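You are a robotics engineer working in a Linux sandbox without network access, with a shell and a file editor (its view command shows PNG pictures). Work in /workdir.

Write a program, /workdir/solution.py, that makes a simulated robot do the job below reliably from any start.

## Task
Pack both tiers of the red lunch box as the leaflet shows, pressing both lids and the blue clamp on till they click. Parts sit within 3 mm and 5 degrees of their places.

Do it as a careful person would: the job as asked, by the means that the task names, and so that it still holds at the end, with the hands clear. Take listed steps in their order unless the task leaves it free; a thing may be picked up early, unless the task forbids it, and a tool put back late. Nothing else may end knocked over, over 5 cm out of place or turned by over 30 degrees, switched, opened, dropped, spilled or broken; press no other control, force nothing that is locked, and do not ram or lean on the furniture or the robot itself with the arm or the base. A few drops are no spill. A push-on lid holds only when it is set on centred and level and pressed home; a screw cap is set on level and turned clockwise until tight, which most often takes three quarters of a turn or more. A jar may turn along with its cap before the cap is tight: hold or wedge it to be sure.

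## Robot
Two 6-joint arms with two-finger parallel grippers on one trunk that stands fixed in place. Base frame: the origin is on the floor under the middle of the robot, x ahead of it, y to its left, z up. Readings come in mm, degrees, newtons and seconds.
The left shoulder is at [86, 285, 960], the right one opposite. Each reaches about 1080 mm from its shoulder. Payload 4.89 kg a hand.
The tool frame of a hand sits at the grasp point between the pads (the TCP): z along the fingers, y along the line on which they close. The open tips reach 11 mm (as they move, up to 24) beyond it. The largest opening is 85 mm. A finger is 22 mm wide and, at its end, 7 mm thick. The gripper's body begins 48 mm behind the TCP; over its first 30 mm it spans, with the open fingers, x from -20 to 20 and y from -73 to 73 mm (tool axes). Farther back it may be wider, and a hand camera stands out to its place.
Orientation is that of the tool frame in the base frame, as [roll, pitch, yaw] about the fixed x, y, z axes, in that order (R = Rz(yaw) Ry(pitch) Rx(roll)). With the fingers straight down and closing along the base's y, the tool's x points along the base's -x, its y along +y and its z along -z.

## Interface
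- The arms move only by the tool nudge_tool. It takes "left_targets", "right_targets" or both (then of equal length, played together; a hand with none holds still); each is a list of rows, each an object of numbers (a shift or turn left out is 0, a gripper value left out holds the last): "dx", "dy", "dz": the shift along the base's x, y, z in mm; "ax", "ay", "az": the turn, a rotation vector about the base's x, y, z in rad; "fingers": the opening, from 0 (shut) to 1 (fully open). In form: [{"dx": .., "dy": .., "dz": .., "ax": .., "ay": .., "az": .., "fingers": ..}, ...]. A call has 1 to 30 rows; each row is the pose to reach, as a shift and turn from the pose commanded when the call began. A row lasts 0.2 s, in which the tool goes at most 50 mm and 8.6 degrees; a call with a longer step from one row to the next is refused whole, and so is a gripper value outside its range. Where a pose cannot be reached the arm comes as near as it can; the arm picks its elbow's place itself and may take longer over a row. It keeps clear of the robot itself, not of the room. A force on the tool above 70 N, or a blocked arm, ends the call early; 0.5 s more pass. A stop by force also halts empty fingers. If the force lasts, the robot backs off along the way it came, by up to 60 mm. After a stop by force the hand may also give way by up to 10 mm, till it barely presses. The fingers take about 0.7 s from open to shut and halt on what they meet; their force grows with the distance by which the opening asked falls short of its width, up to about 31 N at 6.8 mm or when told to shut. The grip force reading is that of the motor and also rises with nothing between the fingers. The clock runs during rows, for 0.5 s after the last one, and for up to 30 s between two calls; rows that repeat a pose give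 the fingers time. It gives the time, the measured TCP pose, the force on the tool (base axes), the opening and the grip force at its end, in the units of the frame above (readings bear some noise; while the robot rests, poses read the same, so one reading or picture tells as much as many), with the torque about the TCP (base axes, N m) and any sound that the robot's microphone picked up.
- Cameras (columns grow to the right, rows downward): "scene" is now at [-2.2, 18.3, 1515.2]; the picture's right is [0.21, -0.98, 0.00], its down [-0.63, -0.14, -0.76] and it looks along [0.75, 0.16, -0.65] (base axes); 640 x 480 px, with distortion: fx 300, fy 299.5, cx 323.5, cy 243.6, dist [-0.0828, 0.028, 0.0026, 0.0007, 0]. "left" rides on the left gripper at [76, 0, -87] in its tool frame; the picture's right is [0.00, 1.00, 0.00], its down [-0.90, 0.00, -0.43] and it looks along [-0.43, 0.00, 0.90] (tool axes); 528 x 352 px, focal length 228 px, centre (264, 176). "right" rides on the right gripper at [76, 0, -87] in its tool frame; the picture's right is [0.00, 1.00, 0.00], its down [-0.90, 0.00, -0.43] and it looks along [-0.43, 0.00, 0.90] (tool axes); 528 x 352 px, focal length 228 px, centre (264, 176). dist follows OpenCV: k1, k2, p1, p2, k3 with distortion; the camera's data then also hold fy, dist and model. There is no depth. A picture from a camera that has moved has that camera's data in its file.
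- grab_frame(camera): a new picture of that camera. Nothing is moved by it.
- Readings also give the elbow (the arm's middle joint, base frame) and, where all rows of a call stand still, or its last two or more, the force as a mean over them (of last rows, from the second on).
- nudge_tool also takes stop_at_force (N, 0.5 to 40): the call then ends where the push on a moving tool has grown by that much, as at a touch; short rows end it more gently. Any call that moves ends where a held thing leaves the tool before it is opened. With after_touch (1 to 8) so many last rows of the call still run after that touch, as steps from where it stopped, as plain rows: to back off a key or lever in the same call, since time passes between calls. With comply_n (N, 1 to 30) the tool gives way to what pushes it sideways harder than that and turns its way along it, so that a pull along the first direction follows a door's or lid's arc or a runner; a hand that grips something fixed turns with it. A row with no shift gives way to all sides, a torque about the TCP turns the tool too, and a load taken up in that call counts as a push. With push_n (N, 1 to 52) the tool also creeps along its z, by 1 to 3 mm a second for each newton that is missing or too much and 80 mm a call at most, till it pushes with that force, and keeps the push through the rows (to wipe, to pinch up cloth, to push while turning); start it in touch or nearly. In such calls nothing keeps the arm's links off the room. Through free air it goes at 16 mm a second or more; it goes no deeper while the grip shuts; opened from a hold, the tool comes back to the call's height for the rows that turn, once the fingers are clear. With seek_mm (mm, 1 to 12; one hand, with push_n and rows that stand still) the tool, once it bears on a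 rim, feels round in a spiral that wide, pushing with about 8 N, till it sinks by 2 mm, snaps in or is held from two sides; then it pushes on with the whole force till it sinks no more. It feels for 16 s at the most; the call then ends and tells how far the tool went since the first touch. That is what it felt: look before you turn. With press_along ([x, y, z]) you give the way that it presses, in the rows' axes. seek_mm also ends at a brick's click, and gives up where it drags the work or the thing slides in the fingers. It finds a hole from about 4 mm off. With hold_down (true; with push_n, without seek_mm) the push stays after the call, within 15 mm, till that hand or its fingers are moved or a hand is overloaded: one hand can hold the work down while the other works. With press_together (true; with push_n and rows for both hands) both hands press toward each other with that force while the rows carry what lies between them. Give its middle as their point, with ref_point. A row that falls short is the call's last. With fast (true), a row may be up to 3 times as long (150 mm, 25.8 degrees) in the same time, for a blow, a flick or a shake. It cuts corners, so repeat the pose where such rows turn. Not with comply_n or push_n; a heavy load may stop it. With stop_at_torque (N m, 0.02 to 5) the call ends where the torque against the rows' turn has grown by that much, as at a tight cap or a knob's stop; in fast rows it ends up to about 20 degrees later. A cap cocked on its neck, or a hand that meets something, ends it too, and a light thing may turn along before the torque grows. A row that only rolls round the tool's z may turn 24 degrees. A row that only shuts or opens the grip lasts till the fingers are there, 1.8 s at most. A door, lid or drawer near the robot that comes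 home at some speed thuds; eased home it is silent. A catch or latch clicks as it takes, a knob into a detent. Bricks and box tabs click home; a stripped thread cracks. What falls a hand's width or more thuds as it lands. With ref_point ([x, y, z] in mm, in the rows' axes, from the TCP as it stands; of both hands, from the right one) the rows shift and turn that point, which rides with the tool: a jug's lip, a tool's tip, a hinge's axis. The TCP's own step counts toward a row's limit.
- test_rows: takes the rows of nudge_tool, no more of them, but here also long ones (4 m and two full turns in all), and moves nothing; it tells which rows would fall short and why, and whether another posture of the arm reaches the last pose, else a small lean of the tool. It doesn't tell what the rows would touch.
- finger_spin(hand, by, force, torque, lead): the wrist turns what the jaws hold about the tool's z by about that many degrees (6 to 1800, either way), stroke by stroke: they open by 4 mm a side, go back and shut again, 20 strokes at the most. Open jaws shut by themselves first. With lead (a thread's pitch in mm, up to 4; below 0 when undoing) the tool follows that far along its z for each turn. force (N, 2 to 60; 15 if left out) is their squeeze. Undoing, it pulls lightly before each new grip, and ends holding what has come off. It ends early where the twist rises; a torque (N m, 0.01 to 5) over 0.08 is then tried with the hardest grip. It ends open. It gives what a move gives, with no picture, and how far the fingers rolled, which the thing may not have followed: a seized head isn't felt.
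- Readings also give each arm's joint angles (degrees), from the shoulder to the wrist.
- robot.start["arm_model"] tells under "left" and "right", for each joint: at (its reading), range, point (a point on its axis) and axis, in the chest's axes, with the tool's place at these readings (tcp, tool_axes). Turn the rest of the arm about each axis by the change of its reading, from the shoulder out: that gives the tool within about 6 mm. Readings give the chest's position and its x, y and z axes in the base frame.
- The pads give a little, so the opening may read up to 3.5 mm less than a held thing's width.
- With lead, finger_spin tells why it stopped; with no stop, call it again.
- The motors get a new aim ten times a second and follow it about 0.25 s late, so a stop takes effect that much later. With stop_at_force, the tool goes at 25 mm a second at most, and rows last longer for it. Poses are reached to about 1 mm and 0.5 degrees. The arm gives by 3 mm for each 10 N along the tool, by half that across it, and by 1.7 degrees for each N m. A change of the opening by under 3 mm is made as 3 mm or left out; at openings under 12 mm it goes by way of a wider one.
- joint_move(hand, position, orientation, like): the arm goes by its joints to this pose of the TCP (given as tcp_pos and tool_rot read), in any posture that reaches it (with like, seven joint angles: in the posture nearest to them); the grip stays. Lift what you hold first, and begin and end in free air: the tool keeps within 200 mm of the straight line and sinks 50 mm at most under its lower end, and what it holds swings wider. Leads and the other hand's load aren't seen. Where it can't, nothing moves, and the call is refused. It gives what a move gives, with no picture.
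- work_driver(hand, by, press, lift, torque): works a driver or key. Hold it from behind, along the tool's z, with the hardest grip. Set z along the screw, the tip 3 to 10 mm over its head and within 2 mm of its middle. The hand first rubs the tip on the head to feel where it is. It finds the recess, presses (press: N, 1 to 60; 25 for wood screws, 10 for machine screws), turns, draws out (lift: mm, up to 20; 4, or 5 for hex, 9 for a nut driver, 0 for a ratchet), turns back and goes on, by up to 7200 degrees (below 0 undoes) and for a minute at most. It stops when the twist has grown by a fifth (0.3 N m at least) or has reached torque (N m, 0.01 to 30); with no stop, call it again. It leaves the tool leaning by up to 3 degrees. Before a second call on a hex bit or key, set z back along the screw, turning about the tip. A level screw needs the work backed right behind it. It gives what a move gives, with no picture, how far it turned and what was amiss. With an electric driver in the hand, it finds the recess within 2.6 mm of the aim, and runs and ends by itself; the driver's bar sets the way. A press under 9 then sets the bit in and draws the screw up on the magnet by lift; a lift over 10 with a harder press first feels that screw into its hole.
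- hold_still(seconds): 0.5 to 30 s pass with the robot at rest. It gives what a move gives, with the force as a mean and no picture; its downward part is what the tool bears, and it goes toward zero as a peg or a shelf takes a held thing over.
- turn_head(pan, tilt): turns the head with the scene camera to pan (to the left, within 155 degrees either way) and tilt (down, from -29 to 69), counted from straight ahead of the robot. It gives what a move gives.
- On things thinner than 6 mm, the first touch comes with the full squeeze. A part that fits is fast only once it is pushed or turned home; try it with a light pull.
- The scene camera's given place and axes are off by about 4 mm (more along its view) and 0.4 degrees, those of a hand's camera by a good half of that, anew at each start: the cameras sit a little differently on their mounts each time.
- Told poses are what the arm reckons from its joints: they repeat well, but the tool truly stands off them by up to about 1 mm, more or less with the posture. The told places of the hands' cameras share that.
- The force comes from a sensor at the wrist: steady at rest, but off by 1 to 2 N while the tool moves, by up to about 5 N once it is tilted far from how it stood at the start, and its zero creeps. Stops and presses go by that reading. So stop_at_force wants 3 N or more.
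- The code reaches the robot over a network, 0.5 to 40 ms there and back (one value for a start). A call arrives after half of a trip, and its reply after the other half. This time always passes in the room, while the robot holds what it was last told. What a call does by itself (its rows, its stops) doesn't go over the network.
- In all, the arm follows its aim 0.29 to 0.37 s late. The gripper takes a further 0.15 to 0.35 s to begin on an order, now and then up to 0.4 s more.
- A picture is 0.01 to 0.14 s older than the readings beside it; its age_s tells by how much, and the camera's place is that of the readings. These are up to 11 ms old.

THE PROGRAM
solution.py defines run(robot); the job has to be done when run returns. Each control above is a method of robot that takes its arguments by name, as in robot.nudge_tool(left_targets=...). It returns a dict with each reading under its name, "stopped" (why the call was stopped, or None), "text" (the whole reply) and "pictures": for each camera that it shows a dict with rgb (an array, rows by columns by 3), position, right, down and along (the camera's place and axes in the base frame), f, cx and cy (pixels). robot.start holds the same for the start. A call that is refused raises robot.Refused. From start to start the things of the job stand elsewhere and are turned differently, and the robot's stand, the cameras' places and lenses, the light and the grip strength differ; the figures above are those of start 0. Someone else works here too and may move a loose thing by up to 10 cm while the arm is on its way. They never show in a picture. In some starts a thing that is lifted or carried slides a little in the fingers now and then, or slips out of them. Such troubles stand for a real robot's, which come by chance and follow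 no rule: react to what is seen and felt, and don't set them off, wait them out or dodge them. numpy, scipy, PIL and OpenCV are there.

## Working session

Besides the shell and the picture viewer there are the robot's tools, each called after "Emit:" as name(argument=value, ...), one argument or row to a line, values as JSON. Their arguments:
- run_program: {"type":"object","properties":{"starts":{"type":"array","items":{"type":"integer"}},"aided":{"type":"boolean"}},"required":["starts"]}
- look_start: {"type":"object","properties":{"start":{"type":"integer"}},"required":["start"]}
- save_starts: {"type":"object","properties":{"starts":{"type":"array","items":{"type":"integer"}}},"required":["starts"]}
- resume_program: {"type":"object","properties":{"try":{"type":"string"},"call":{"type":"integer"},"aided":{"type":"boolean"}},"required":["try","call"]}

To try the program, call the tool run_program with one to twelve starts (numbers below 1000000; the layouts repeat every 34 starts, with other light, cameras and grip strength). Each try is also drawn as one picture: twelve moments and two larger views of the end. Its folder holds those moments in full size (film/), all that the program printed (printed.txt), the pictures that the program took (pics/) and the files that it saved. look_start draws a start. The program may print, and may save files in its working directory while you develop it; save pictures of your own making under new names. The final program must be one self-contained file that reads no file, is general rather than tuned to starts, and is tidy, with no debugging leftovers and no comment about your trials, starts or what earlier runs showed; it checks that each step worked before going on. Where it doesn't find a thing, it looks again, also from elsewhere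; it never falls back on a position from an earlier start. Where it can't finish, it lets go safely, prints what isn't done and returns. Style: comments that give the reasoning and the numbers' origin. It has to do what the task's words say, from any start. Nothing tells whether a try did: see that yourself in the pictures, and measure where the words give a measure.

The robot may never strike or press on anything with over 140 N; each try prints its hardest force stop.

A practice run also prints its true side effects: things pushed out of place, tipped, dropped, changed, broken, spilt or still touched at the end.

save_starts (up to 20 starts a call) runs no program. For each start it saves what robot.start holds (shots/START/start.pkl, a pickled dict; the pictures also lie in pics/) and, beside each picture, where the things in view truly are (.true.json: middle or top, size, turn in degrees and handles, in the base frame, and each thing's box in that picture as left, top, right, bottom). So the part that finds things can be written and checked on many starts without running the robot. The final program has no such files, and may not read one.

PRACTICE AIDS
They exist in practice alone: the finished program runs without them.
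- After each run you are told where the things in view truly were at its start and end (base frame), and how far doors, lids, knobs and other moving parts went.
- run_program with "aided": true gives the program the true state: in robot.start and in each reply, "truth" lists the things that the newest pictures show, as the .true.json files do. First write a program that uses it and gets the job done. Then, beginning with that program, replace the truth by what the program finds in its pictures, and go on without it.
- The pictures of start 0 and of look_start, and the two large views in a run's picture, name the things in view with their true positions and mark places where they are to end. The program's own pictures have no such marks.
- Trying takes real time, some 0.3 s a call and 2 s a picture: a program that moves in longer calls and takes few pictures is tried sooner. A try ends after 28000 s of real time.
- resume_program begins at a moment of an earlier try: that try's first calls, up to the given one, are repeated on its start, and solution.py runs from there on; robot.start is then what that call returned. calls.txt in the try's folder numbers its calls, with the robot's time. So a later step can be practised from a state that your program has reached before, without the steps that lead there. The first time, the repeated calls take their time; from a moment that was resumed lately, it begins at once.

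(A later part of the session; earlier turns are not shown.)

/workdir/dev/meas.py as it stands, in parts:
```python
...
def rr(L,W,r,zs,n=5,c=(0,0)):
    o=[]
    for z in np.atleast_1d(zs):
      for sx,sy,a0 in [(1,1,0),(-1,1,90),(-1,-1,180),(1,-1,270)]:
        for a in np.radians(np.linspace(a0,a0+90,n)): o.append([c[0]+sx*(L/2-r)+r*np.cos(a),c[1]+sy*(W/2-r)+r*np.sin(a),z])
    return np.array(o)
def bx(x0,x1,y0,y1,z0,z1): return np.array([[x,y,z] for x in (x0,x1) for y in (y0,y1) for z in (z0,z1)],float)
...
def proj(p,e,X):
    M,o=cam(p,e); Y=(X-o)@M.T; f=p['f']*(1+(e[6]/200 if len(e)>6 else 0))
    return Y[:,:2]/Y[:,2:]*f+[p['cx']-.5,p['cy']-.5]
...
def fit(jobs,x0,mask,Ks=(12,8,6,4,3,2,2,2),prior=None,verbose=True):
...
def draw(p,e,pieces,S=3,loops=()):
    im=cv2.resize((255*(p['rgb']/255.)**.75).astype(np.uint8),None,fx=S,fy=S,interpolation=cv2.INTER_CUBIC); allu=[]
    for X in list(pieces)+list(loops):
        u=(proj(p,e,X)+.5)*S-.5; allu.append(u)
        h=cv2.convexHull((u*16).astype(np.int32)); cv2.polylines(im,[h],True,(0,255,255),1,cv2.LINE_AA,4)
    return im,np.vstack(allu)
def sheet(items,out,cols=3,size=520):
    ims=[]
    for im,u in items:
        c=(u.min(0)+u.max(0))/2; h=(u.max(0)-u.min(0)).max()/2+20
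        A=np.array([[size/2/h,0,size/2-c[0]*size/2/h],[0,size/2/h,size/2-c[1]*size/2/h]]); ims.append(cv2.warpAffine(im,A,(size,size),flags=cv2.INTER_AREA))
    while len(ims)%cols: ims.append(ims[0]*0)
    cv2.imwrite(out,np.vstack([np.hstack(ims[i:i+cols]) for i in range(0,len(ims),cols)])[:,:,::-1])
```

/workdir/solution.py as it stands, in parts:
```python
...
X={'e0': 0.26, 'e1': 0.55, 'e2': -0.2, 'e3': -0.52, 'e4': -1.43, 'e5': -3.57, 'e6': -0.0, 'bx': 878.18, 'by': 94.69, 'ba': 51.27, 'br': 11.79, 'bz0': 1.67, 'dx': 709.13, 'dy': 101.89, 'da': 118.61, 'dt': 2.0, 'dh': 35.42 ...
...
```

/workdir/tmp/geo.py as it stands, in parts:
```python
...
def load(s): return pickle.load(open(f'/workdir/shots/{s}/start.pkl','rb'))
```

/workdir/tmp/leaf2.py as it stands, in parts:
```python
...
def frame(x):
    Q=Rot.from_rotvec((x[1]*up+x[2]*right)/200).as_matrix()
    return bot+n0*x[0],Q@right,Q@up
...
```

View /workdir/tmp/a.png

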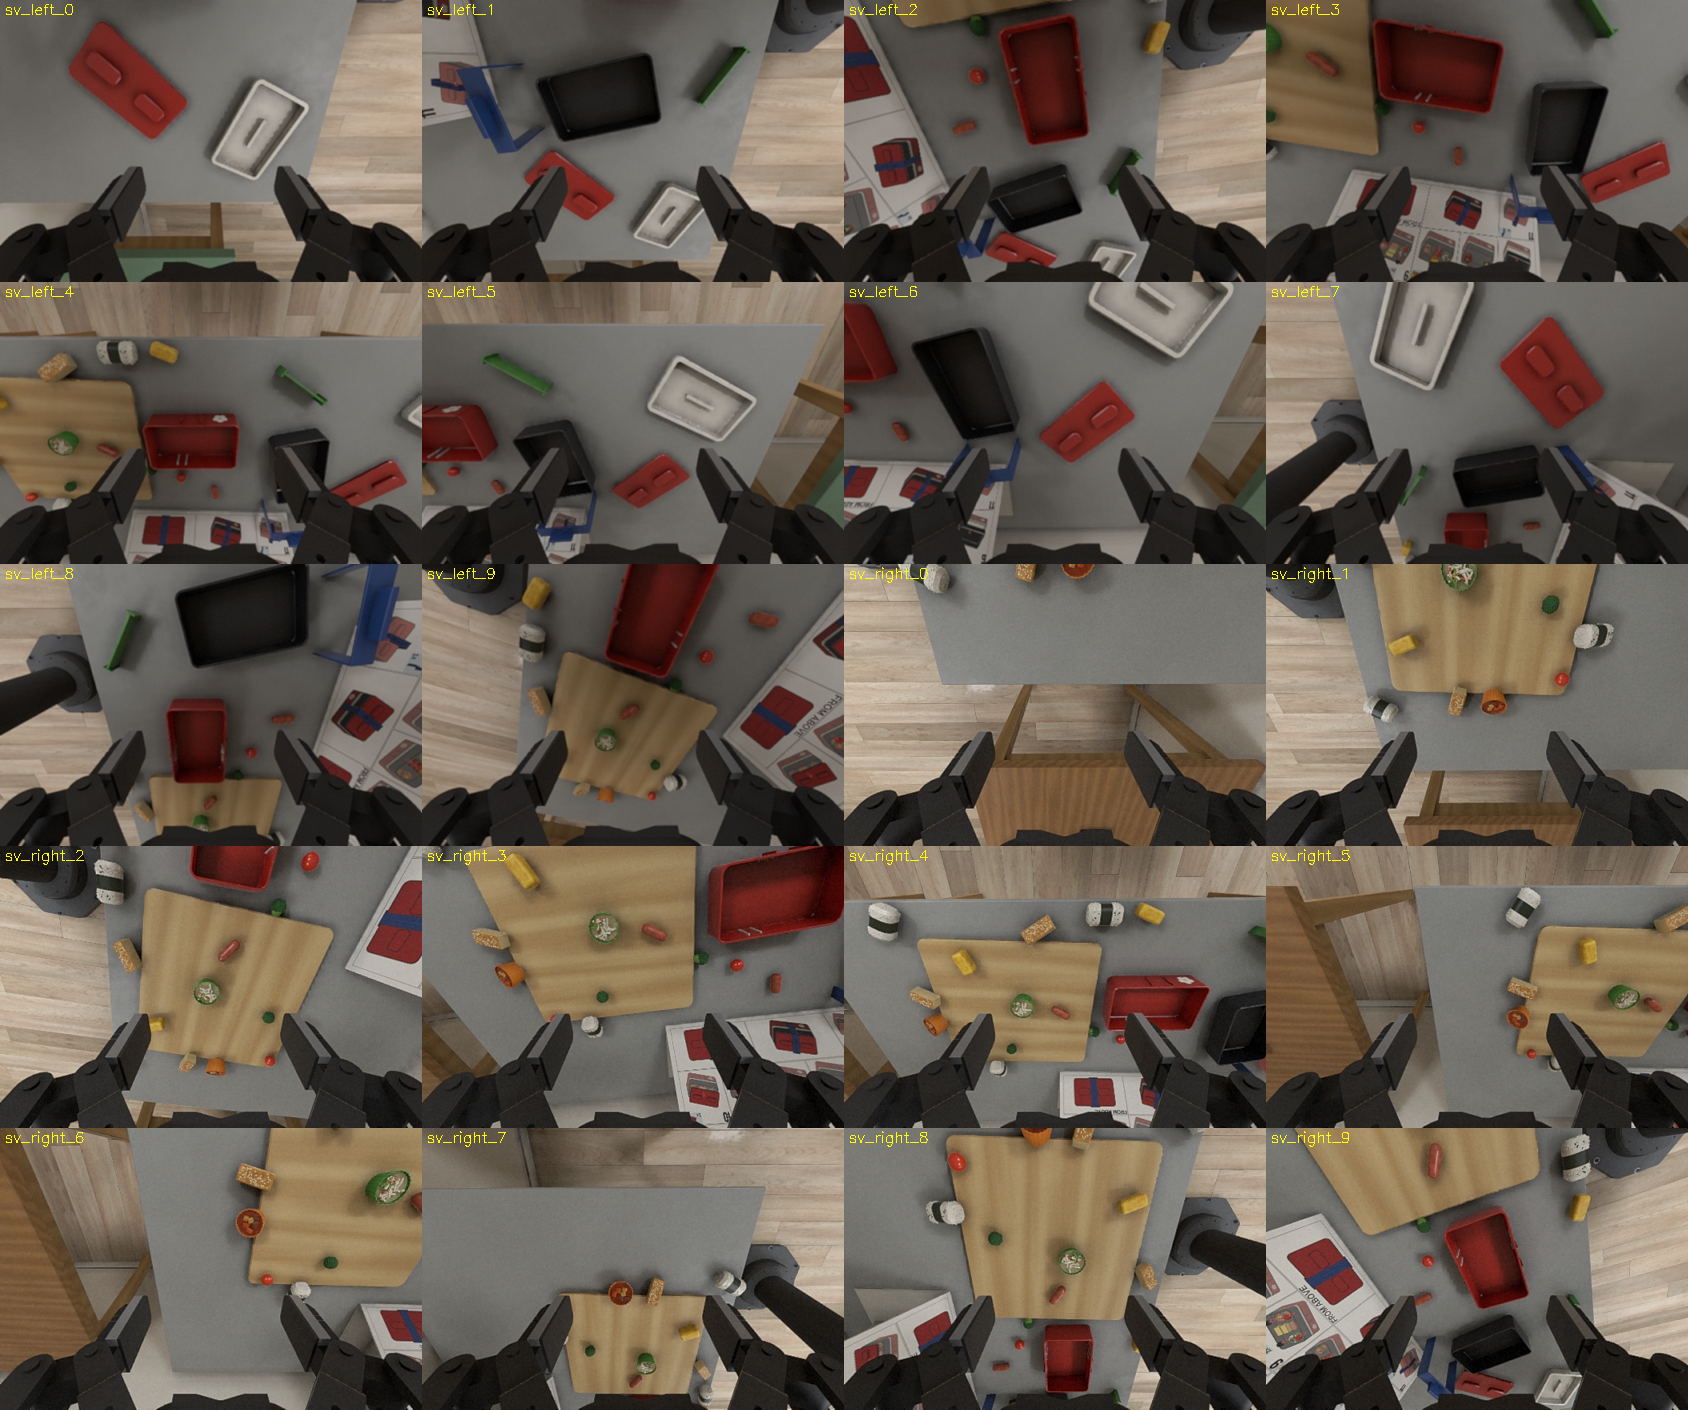

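```bash
cd /workdir/dev; cat > m3.py <<'E'
from meas import *
d='../runs/006_start28/'
G={n:[pickle.load(open(f,'rb')) for f in sorted(glob.glob(d+n+'_*.pkl'))] for n in ['stew','roll']}
ps=G['stew']+G['roll']
mask=np.ones((352,528),np.uint8); cv2.fillPoly(mask,[np.array([[0,280],[85,270],[160,205],[186,205],[192,250],[160,320],[165,352],[0,352]]),np.array([[528,280],[443,270],[368,205],[342,205],[336,250],[368,320],[363,352],[528,352]])],0); mask[322:]=0
def at(X,x,n,z): return X@Rot.from_euler('z',x[n+'a'],degrees=True).as_matrix().T+[x[n+'x'],x[n+'y'],z]
def rev(prof,n=20):
    t=np.linspace(0,2*np.pi,n,endpoint=False); return np.array([[r*np.cos(a),r*np.sin(a),z] for r,z in prof for a in t])
def roll(x):
    a=rr(x['rH'],x['rW'],x['rr'],[-x['rL']/2+x['rc'],x['rL']/2-x['rc']],4); b=rr(x['rH']-2*x['rd'],x['rW']-2*x['rd'],x['rr']-x['rd']*.7,[-x['rL']/2,x['rL']/2],4)
    return np.vstack([a,b])[:,::-1]+[0,0,15]
def rbox(L,W,H,r):
    D=np.array([[np.cos(a)*np.cos(b),np.sin(a)*np.cos(b),np.sin(b)] for a in np.radians([0,45,90]) for b in np.radians([0,45])]+[[0,0,1]])
    return np.vstack([(np.array([L/2-r,W/2-r,H/2-r])+r*D)*[i,j,k] for i in(-1,1) for j in(-1,1) for k in(-1,1)])+[0,0,H/2]
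def saus(x):
    L,R,c=x['sL']/2,x['sR'],x['sc']; return rev([(R*np.cos(a)+1e-3,s*(L-c+c*np.sin(a))) for s in(-1,1) for a in np.radians([0,25,50,72,88])],10)[:,::-1]+[0,0,x['sz']]
def ell(R,H,zc): return rev([(R*np.cos(a),zc+H/2*np.sin(a)) for a in np.radians(np.arange(-80,81,16))])
x=dict(e0=0,e1=0,e2=0,e3=0,e4=0,e5=0,e6=0,cx=679,cy=-342,_ca=0,cR=22.5,cr=17,cH=27,
 t1x=756,t1y=-389,_t1a=0,t2x=904,t2y=-222,_t2a=0,tR=12,tH=22,tz=11,
 b1x=592,b1y=-345,_b1a=0,bR=12,bH=20,bz=15,
 f1x=853,f1y=-395,f1a=171,f2x=773,f2y=-113,f2a=17,fL=52,fW=23,fH=20,
 o1x=835,o1y=-319,o1a=-16,o2x=720,o2y=-39,o2a=-174,oL=40,oW=20,oH=24,or_=4,
 s1x=784,s1y=-214,s1a=-112,s2x=603,s2y=-49,s2a=95,sL=44,sR=9.5,sc=9,sz=9,
 r1x=699,r1y=-105,r1a=174,r2x=895,r2y=-53,r2a=8,r3x=954,r3y=-113,r3a=-12,rL=52,rW=32,rH=30,rr=11,rc=5,rd=4)
for n in ('c','t1','t2','b1'): x[n+'a']=x.pop('_'+n+'a')
F=dict(c=lambda x:[at(rev([(x['cr'],0),(x['cR'],x['cH'])],24),x,'c',742)],b1=lambda x:[at(ell(x['bR'],x['bH'],x['bz']),x,'b1',730)])
for n,z in (('t1',730),('t2',742)): F[n]=lambda x,n=n,z=z:[at(ell(x['tR'],x['tH'],x['tz']),x,n,z)]
for n,z in (('f1',730),('f2',742)): F[n]=lambda x,n=n,z=z:[at(bx(-x['fL']/2,x['fL']/2,-x['fW']/2,x['fW']/2,0,x['fH']),x,n,z)]
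for n,z in (('o1',742),('o2',742)): F[n]=lambda x,n=n,z=z:[at(rbox(x['oL'],x['oW'],x['oH'],x['or_']),x,n,z)]
for n,z in (('s1',742),('s2',730)): F[n]=lambda x,n=n,z=z:[at(saus(x),x,n,z)]
for n,z in (('r1',742),('r2',742),('r3',730)): F[n]=lambda x,n=n,z=z:[at(roll(x),x,n,z)]
J=[]
for n,f in F.items():
    c=f(x)[0].mean(0)
    for p in ps:
        u=proj(p,np.zeros(7),c[None])[0]
        if np.linalg.norm(c-p['position'])<300 and (c-p['position'])@np.array(p['along'])>50 and 10<u[0]<520 and 10<u[1]<340 and mask[int(u[1]),int(u[0])]: J.append((p,f,.5,n))
print(len(J),[(n,sum(j[3]==n for j in J)) for n in F])
x=fit([j[:3] for j in J],x,mask,(6,4,3,2,2),{'e6':100,'ca':10,'t1a':10,'t2a':10,'b1a':10})
pickle.dump(x,open('../tmp/x3.pkl','wb')); E=np.array([x[f'e{i}'] for i in range(7)])
out=[]
for n in ('c','b1','t1','f1','f2','o1','s1','r1'):
    js=sorted([j for j in J if j[3]==n],key=lambda j:np.linalg.norm(j[1](x)[0].mean(0)-j[0]['position']))
    out+=[draw(j[0],E,j[1](x),6) for j in js[:3]]
sheet(out,'../tmp/a.png',6,280)
E
time python m3.py
```

```text
56 [('c', 6), ('b1', 5), ('t1', 4), ('t2', 0), ('f1', 2), ('f2', 7), ('o1', 5), ('o2', 7), ('s1', 7), ('s2', 5), ('r1', 7), ('r2', 1), ('r3', 0)]
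n 2260 mad 0.28 e0=0.04 e1=0.18 e2=0.49 e3=-0.69 e4=-0.29 e5=4.91 e6=1.00 cx=678.14 cy=-343.65 cR=22.28 cr=18.30 cH=27.18 t1x=754.88 t1y=-390.68 t2x=904.00 t2y=-222.00 tR=11.77 tH=20.39 tz=11.62 b1x=590.05 b1y=-346.28 bR=11.85 bH=24.00 bz=12.48 f1x=853.63 f1y=-397.66 f1a=170.37 f2x=771.92 f2y=-114.86 f2a=17.09 fL=51.39 fW=22.25 fH=18.97 o1x=834.69 o1y=-320.40 o1a=-15.93 o2x=718.58 o2y=-40.12 o2a=-173.53 oL=40.41 oW=20.34 oH=24.41 or_=5.22 s1x=782.58 s1y=-215.94 s1a=-111.55 s2x=604.22 s2y=-49.71 s2a=91.09 sL=44.23 sR=8.58 sc=7.89 sz=9.36 r1x=697.46 r1y=-106.62 r1a=173.83 r2x=896.36 r2y=-55.05 r2a=11.12 r3x=954.00 r3y=-113.00 r3a=-12.00 rL=52.72 rW=31.86 rH=28.44 rr=9.85 rc=4.95 rd=4.00 ca=-0.00 t1a=0.00 t2a=0.00 b1a=0.00
real	0m14.928s
user	0m19.700s
sys	0m0.359s
```

View /workdir/tmp/a.png

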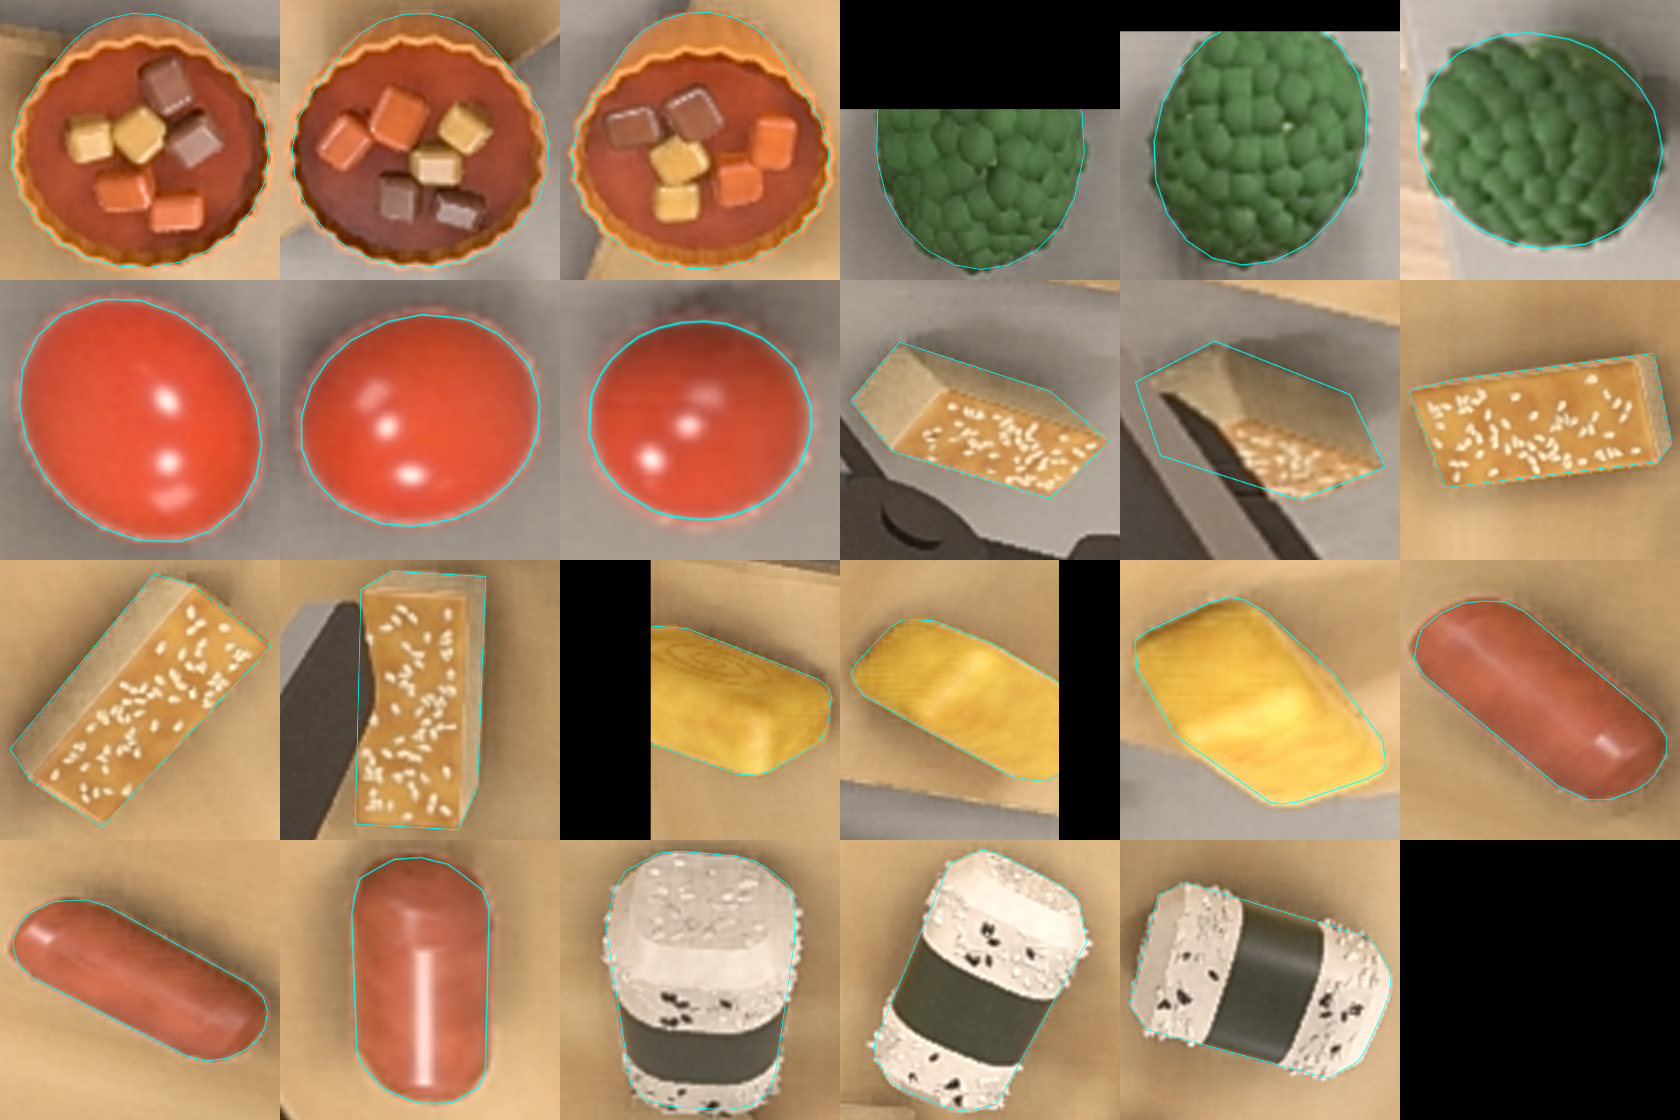

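```bash
cd /workdir; cat > tmp/cl.py <<'E'
import pickle,glob,cv2,numpy as np
ims=[]
for s in range(34,46):
    T=pickle.load(open(f'runs/008_start{s}/scene.pkl','rb'))['truth']
    for n,t in enumerate(T):
        fs=sorted(glob.glob(f'runs/008_start{s}/cl_{n}_*.pkl'))
        if t['tilt']>0: print(s,n,t['name'],t['centre'],t['yaw'],t['tilt'],len(fs))
        if not(t['tilt']>45 or 'tomato' in t['name']): continue
        for f in fs:
            p=pickle.load(open(f,'rb')); im=cv2.resize(p['rgb'][176-42:176+42,264-42:264+42],None,fx=2.4,fy=2.4,interpolation=cv2.INTER_CUBIC)
            im=(255*(im/255.)**.7).astype(np.uint8); cv2.putText(im,f"{s} t{t['tilt']}",(2,12),0,.45,(0,255,255)); ims.append(im)
while len(ims)%9: ims.append(ims[0]*0)
cv2.imwrite('tmp/a.png',np.vstack([np.hstack(ims[i:i+9]) for i in range(0,len(ims),9)])[:,:,::-1])
E
python tmp/cl.py | sed 's/\.0//g' | tr '\n' ';'
```

```text
34 5 rice roll [885, -261, 745] 135 180 3;34 6 sesame toast finger [689, 107, 746] 60 15 3;34 10 omelette slice [880, 139, 740] 11 90 3;34 13 small sausage [987, -218, 739] 43 144 3;35 15 cherry tomato [680, -354, 741] 180 77 3;36 9 stew cup [929, -152, 751] 129 29 3;38 4 rice roll [600, -383, 745] 60 180 3;38 5 rice roll [955, -256, 752] -89 21 3;38 6 sesame toast finger [742, -367, 748] -16 17 3;38 7 sesame toast finger [614, -138, 746] -147 19 3;38 9 stew cup [807, -365, 750] 174 29 3;39 4 rice roll [962, -221, 746] 24 90 3;39 6 sesame toast finger [633, 49, 745] -26 10 3;39 8 salad cup [882, 29, 751] 170 32 3;40 5 rice roll [868, -66, 752] 159 30 3;40 7 sesame toast finger [601, -408, 741] -149 90 3;40 13 small sausage [970, -275, 739] -92 108 3;41 11 omelette slice [800, -6, 740] 12 90 3;41 13 small sausage [935, -289, 746] -155 32 3;41 15 cherry tomato [877, -382, 742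] 109 140 3;42 7 sesame toast finger [612, -190, 741] -18 90 3;42 12 small sausage [936, -266, 746] -71 30 3;43 15 cherry tomato [642, -376, 741] 39 103 3;44 7 sesame toast finger [918, -113, 747] -72 15 3;44 13 small sausage [861, -260, 739] 136 108 3;45 5 rice roll [620, 41, 750] -168 15 3;
```

View /workdir/tmp/a.png

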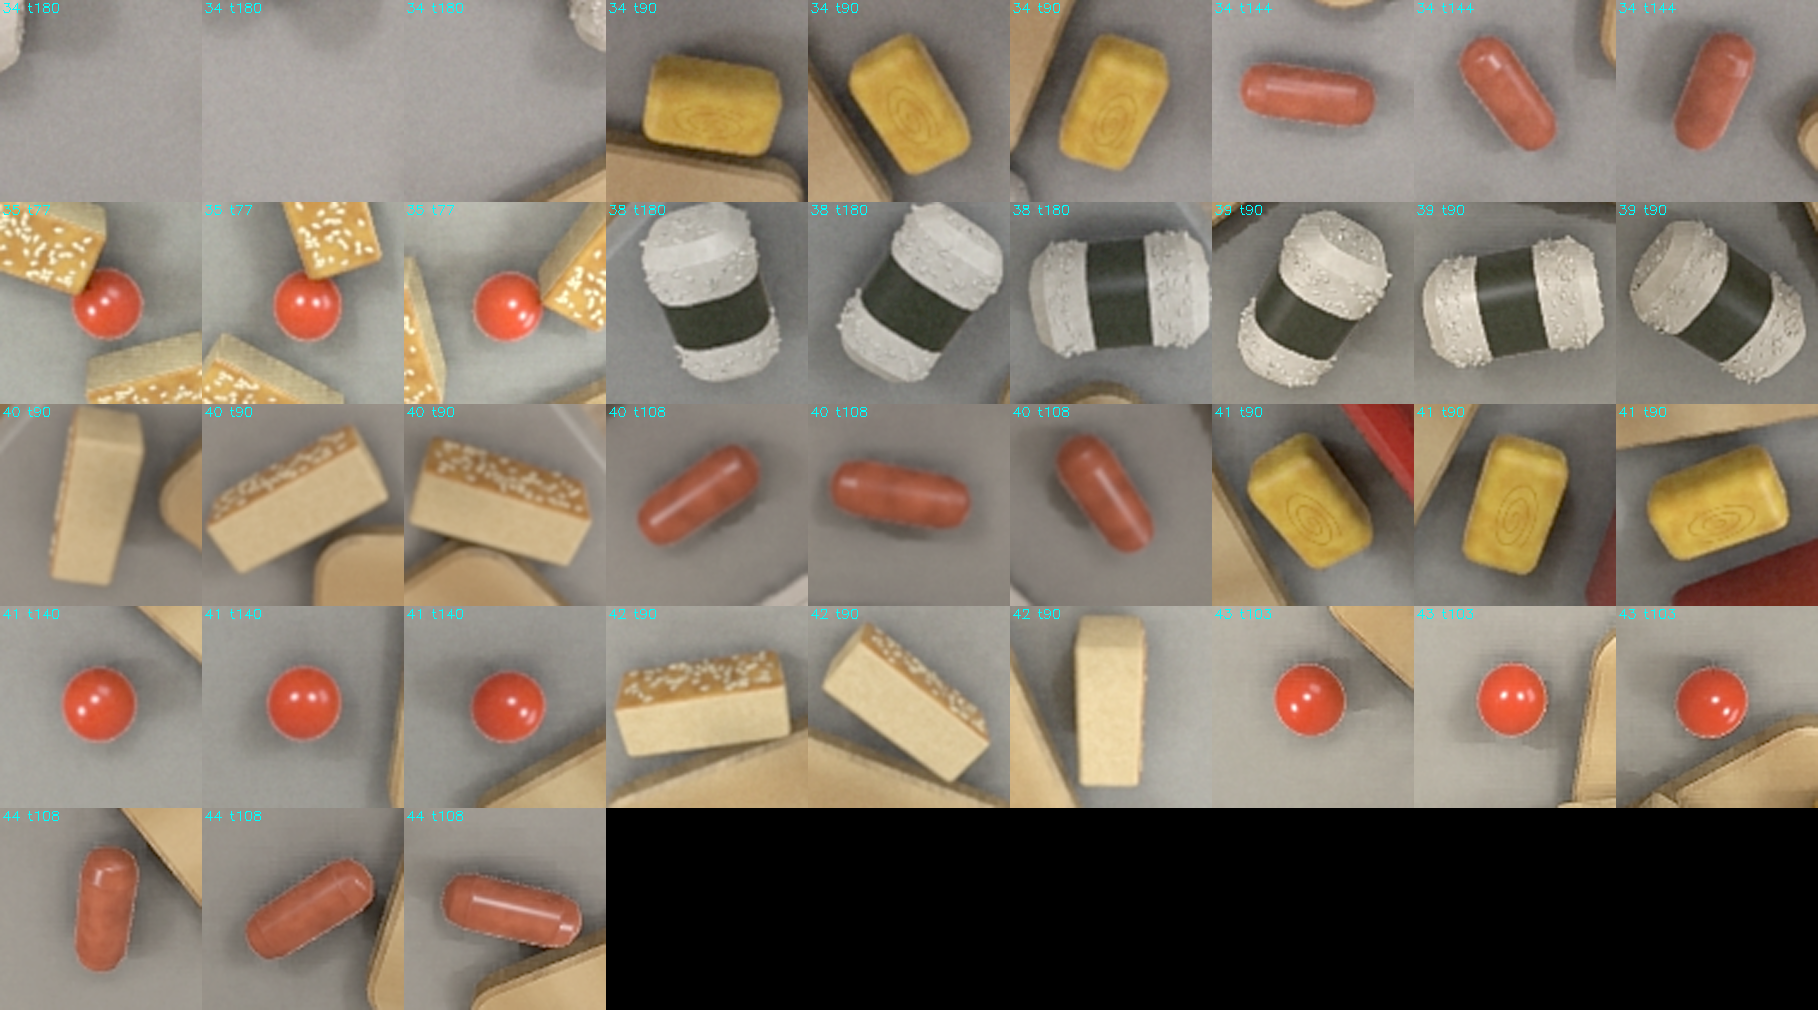

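```bash
cd /workdir; mkdir -p src; cat > src/a_geometry.py <<'E'
"""Pack the two-tier lunch box as its leaflet shows.

The hand cameras survey the table and a 3-D model of every part is fitted to the
edges in their pictures.  Each part is then looked at closely, gripped, measured
again in the hand, set into its place and measured there.  A part that lies on its
side, or that no single arm can take to its place, is first set down upright on a
free spot.  Lengths are in mm, angles in degrees, forces in N; a pose is a 4 x 4
matrix in the base frame.
"""
import functools
import itertools

import cv2
import numpy as np
from scipy import ndimage
from scipy.spatial import ConvexHull, cKDTree
from scipy.spatial.transform import Rotation

X, Y, Z = np.eye(3)


class Trouble(Exception):
    """Something that keeps the job from being finished."""


# ------------------------------------------------------------------ geometry

def pose(place=(0, 0, 0), axes=np.eye(3)):
    matrix = np.eye(4)
    matrix[:3, :3], matrix[:3, 3] = axes, place
    return matrix


def turn(vector):
    """Rotation matrix of a rotation vector in degrees."""
    return cv2.Rodrigues(np.radians(np.asarray(vector, float)))[0]


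def turn_vector(axes):
    return Rotation.from_matrix(axes).as_rotvec(degrees=True)


def inverse(matrix):
    return pose(-matrix[:3, :3].T @ matrix[:3, 3], matrix[:3, :3].T)


def moved(matrix, points):
    return points @ matrix[:3, :3].T + matrix[:3, 3]


def shifted(matrix, shift):
    return pose(matrix[:3, 3] + shift, matrix[:3, :3])


def unit(vector):
    return vector / np.maximum(np.linalg.norm(vector, axis=-1, keepdims=True), 1e-9)


def length(vector):
    return float(np.linalg.norm(vector))


def angle(a, b):
    return float(np.degrees(np.arccos(np.clip(a @ b, -1, 1))))


def heading(vector):
    return float(np.degrees(np.arctan2(vector[1], vector[0])))


def turn_onto(a, b):
    """The shortest rotation that takes direction a to direction b."""
    axis = np.cross(a, b)
    if length(axis) < 1e-6:
        axis = np.cross(a, X if abs(a[0]) < 0.9 else Y)
    return turn(unit(axis) * angle(a, b))


def block(xs, ys, zs):
    return np.array(list(itertools.product(xs, ys, zs)), float)


def rounded(long, wide, radius, z, steps=4, x=0):
    """The corners of a level rectangle with rounded corners, anticlockwise."""
    points = []
    for k, (sx, sy) in enumerate(((1, 1), (-1, 1), (-1, -1), (1, -1))):
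        for a in np.radians(np.linspace(90 * k, 90 * k + 90, steps)):
            points.append((x + sx * (long / 2 - radius) + radius * np.cos(a),
                           sy * (wide / 2 - radius) + radius * np.sin(a), z))
    return np.array(points)


def slab(long, wide, radius, low, high, x=0):
    return np.vstack([rounded(long, wide, radius, z, x=x) for z in (low, high)])


def lathed(profile, steps=20):
    """Points of a body of revolution about z; the profile lists (radius, z)."""
    around = np.linspace(0, 2 * np.pi, steps, endpoint=False)
    return np.array([(r * np.cos(a), r * np.sin(a), z) for r, z in profile for a in around])


def wall(thick, low, high):
    """The 172 x 104 wall of a box part, as convex pieces."""
    rings = [rounded(172 - 2 * t, 104 - 2 * t, 12 - t, z, 3) for t in (0, thick) for z in (low, high)]
    return [np.array([ring[k] for ring in rings for k in (i - 1, i)]) for i in range(12)]


def edge_rows(a, b, normal, other, inner, spacing):
    """Samples of the edge a-b: place, direction, the two faces' normals, and
    whether it also shows when both faces are in view."""
    count = max(1, round(length(b - a) / spacing))
    places = a + np.outer((np.arange(count) + 0.5) / count, b - a)
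    return np.hstack([places, np.tile(np.r_[unit(b - a), normal, other, inner], (count, 1))])


def hull_edges(points, spacing):
    hull = ConvexHull(points)
    rows = []
    for i, (face, neighbours) in enumerate(zip(hull.simplices, hull.neighbors)):
        for k, j in enumerate(neighbours):
            normal, other = hull.equations[[i, j], :3]
            bend = angle(normal, other)
            if j > i and bend > 1:
                rows.append(edge_rows(*points[np.delete(face, k)], normal, other, bend > 70, spacing))
    return np.vstack(rows)


def loop_edges(loop, spacing, facing=None):
    """Samples of a line drawn on a surface that faces one way, or else outward."""
    rows = []
    for a, b in zip(loop, np.roll(loop, 1, 0)):
        normal = unit((a + b) / 2 - loop.mean(0)) if facing is None else facing
        rows.append(edge_rows(a, b, normal, normal, True, spacing))
    return np.vstack(rows)


def skin(points, spacing):
    """Points all over the hull of these points, each with its normal."""
    hull = ConvexHull(points)
    rows = []
    for face, plane in zip(hull.simplices, hull.equations):
        corners = points[face]
        n = int(np.linalg.norm(corners - np.roll(corners, 1, 0), axis=1).max() / spacing) + 1
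        i, j = np.triu_indices(n + 1)
        places = np.c_[i, j - i, n - j] @ corners / n
        rows.append(np.hstack([places, np.tile(plane[:3], (len(places), 1))]))
    rows = np.vstack(rows)
    return rows[np.unique(np.floor(rows[:, :3] / spacing + 0.37), axis=0, return_index=True)[1]]


def hull_planes(points):
    return np.unique(ConvexHull(points).equations.round(3), axis=0)
E
cat > tmp/stats.py <<'E'
import sys,pickle,glob,cv2,numpy as np
sys.path.insert(0,'src'); from a_geometry import *
def proj(p,P):
    Yc=(P-p['position'])@np.array([p['right'],p['down'],p['along']]).T
    return Yc[:,:2]/Yc[:,2:]*p['f']+[p['cx']-.5,p['cy']-.5],Yc[:,2]
mask=np.ones((352,528),np.uint8); cv2.fillPoly(mask,[np.array([[0,275],[85,265],[155,200],[190,200],[196,250],[165,320],[170,352],[0,352]]),np.array([[528,275],[443,265],[373,200],[338,200],[332,250],[363,320],[358,352],[528,352]])],0); mask[318:]=0
import collections; D=collections.defaultdict(list)
for s in range(34,46):
  T=pickle.load(open(f'runs/008_start{s}/scene.pkl','rb'))['truth']
  for side in ('left','right'):
    ps=[pickle.load(open(f'runs/008_start{s}/sv_{side}_{i}.pkl','rb')) for i in range(10)]
    G=block(np.arange(600,960,8),np.arange(-450,600,8),[730]); cols=[]; lv=[]
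    for p in ps:
        u,d=proj(p,G); ok=(d>0)&(u[:,0]>0)&(u[:,0]<527)&(u[:,1]>0)&(u[:,1]<351); u=u[ok].round().astype(int); u=u[mask[u[:,1],u[:,0]]>0]
        c=cv2.blur(p['rgb'],(3,3))[u[:,1],u[:,0]].astype(float); n=(np.ptp(c,axis=1)<.22*c.max(1))&(c.mean(1)>60); cols.append(c[n]); lv.append(np.percentile(c[n].mean(1),60))
    c=np.vstack(cols); wb=np.median(c/c.mean(1,keepdims=True),0); print(s,side,wb.round(3),np.round(lv))
    for p,l in zip(ps,lv):
        im=cv2.GaussianBlur(p['rgb'].astype(np.float32),(0,0),.7)/wb.astype(np.float32)/np.float32(l); hsv=cv2.cvtColor(im,cv2.COLOR_RGB2HSV)
        def take(name,P):
            u,d=proj(p,P); ok=(d>0)&(d<480)&(u[:,0]>0)&(u[:,0]<527)&(u[:,1]>0)&(u[:,1]<351); u=u[ok].round().astype(int); u=u[mask[u[:,1],u[:,0]]>0]; D[name].append(hsv[u[:,1],u[:,0]])
        for t in T:
            if t['tilt']>1: continue
            M=pose(t['centre'],turn([0,0,t['yaw']])); h=np.array(t['size'])/2; n=t['name']; rs=np.random.rand(60,3)*2-1
            if 'toast' in n: take('toast top',moved(M,rs*[h[0]-4,h[1]-4,0]+[0,0,h[2]])); 
            if 'toast' in n:
                for sg in (-1,1):
                    nn=M[:3,0]*sg
                    if nn@unit(np.array(p['position'])-t['centre'])>.5: take('toast side',moved(M,rs*[0,h[1]-6,3]+[sg*h[0],0,-2]))
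            elif 'roll' in n: take('nori',moved(M,rs*[8,4,8])); take('rice',moved(M,rs*[8,3,5]+[0,18,5]))
            elif 'divider' in n: take(n,moved(M,rs*[0,40,8]))
            else: take(n,moved(M,rs*h*(.55 if 'cup' in n or 'box' in n or 'tier' in n else .4)))
        take('ground',G[::5])
for n,l in D.items():
    a=np.vstack(l); a[:,0]=(a[:,0]+60)%360-60
    if n=='ground':
        for nm,m in (('table',(a[:,1]<.15)&(a[:,2]>.45)),('board',(a[:,0]>20)&(a[:,0]<50)&(a[:,1]>.25)),('blue',(a[:,0]>190)&(a[:,0]<250)&(a[:,1]>.3)),('dkgreen',(a[:,0]>90)&(a[:,0]<160)&(a[:,1]>.3))): print(f'{nm:16}',*[np.percentile(a[m][:,k],[2,10,50,90,98]).round(2 if k else 0).tolist() for k in range(3)])
    else: print(f'{n:16}',*[np.percentile(a[:,k].astype(float),[2,10,50,90,98]).round(2 if k else 0).tolist() for k in range(3)])
E
python tmp/stats.py
```

```text
34 left [1.038 0.995 0.967] [140. 134. 132. 122. 114. 116. 121. 130. 120. 121.]
34 right [1.041 0.997 0.963] [159. 140. 121. 134. 127. 155. 149. 146. 139. 102.]
35 left [1.04  1.018 0.942] [153. 169. 135. 149. 144. 150. 126. 133. 120. 122.]
35 right [1.021 1.028 0.951] [159. 156. 164. 154. 158. 156. 154. 157. 151. 139.]
36 left [1.055 1.006 0.938] [147. 149. 131. 135. 128. 140. 129. 142. 124. 132.]
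36 right [1.038 1.007 0.955] [152. 140. 139. 138. 130. 139. 131. 146. 143.  95.]
37 left [1.047 1.031 0.921] [137. 120. 104. 110. 120. 116. 110. 122.  98.  87.]
37 right [1.055 1.023 0.924] [123. 103. 126. 126. 116. 105. 112. 117. 116. 110.]
38 left [1.03  1.007 0.963] [113. 109.  97. 100.  95.  95.  96.  97.  86.  81.]
38 right [1.019 1.01  0.971] [111. 108. 109. 102. 106. 105. 111. 108. 105. 100.]
39 left [1.082 1.008 0.909] [138. 136. 124. 136. 119. 124. 125. 136. 114. 119.]
39 right [1.06  1.016 0.924] [139. 132. 124. 111. 116. 123. 129. 123. 117. 101.]
40 left [1.077 1.003 0.92 ] [141. 143. 134. 121. 129. 134. 124. 120. 112.  92.]
40 right [1.083 1.004 0.913] [108.  96.  96. 105.  97.  98.  98. 103. 100.  97.]
41 left [1.052 1.01  0.938] [143. 133. 119. 131. 119. 121. 117. 139. 107. 109.]
41 right [1.032 1.015 0.954] [143. 119. 135. 119. 114. 128. 144. 131. 119. 115.]
42 left [1.061 1.004 0.935] [137. 119. 118. 139. 117. 124. 116. 120. 113. 122.]
42 right [1.042 1.017 0.941] [156. 150. 155. 144. 141. 135. 136. 150. 134. 126.]
43 left [1.053 1.029 0.917] [145. 134. 118. 117. 117. 114. 113. 125. 101.  98.]
43 right [1.069 1.021 0.91 ] [144. 133. 145. 131. 126. 120. 139. 155. 128. 122.]
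44 left [1.061 1.    0.941] [143. 135. 117. 123. 122. 130. 114. 128. 110. 110.]
44 right [1.062 1.01  0.928] [137. 123. 122. 144. 124. 131. 132. 133. 133. 100.]
45 left [1.052 1.015 0.932] [146. 129. 126. 123. 126. 123. 116. 131. 111. 120.]
45 right [1.06  1.022 0.918] [135. 121. 130. 118. 123. 138. 124. 126. 114.  96.]
lunch box        [2.0, 3.0, 4.0, 5.0, 7.0] [0.67, 0.72, 0.76, 0.83, 0.91] [0.45, 0.55, 0.8, 1.05, 1.13]
box divider      [88.0, 99.0, 106.0, 111.0, 118.0] [0.19, 0.29, 0.48, 0.55, 0.57] [0.34, 0.4, 0.63, 0.91, 1.08]
side dish tier   [-52.0, -27.0, 18.0, 222.0, 289.0] [0.02, 0.03, 0.06, 0.15, 0.23] [0.09, 0.16, 0.25, 0.31, 0.35]
nori             [25.0, 32.0, 58.0, 87.0, 134.0] [0.02, 0.04, 0.12, 0.25, 0.37] [0.25, 0.3, 0.46, 1.45, 1.66]
rice             [22.0, 28.0, 34.0, 44.0, 74.0] [0.02, 0.03, 0.06, 0.14, 0.22] [0.37, 0.95, 1.34, 1.61, 1.79]
toast top        [30.0, 31.0, 33.0, 35.0, 36.0] [0.33, 0.39, 0.5, 0.62, 0.67] [0.98, 1.14, 1.33, 1.49, 1.68]
toast side       [33.0, 35.0, 37.0, 40.0, 41.0] [0.21, 0.28, 0.37, 0.44, 0.54] [0.45, 0.68, 0.91, 1.11, 1.19]
salad cup        [28.0, 38.0, 50.0, 101.0, 110.0] [0.12, 0.16, 0.32, 0.58, 0.63] [0.46, 0.6, 0.93, 1.34, 1.53]
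stew cup         [11.0, 13.0, 18.0, 28.0, 33.0] [0.5, 0.59, 0.76, 0.85, 0.88] [0.57, 0.68, 0.96, 1.33, 1.51]
omelette slice   [38.0, 40.0, 42.0, 44.0, 45.0] [0.58, 0.64, 0.72, 0.77, 0.82] [0.87, 1.12, 1.5, 1.72, 1.87]
small sausage    [7.0, 9.0, 12.0, 13.0, 16.0] [0.4, 0.51, 0.65, 0.69, 0.72] [0.62, 0.79, 1.05, 1.26, 1.47]
cherry tomato    [2.0, 4.0, 6.0, 9.0, 11.0] [0.52, 0.62, 0.79, 0.83, 0.86] [0.77, 0.98, 1.28, 1.57, 1.74]
table            [-35.0, 13.0, 115.0, 230.0, 276.0] [0.0, 0.01, 0.02, 0.06, 0.12] [0.52, 0.66, 0.97, 1.15, 1.46]
board            [28.0, 33.0, 36.0, 37.0, 40.0] [0.31, 0.37, 0.42, 0.48, 0.66] [0.59, 0.94, 1.26, 1.46, 1.63]
blue             [214.0, 222.0, 225.0, 227.0, 229.0] [0.31, 0.38, 0.51, 0.62, 0.64] [0.06, 0.31, 0.55, 0.71, 0.86]
dkgreen          [92.0, 97.0, 107.0, 114.0, 117.0] [0.32, 0.36, 0.48, 0.58, 0.63] [0.29, 0.36, 0.56, 0.84, 1.01]
```

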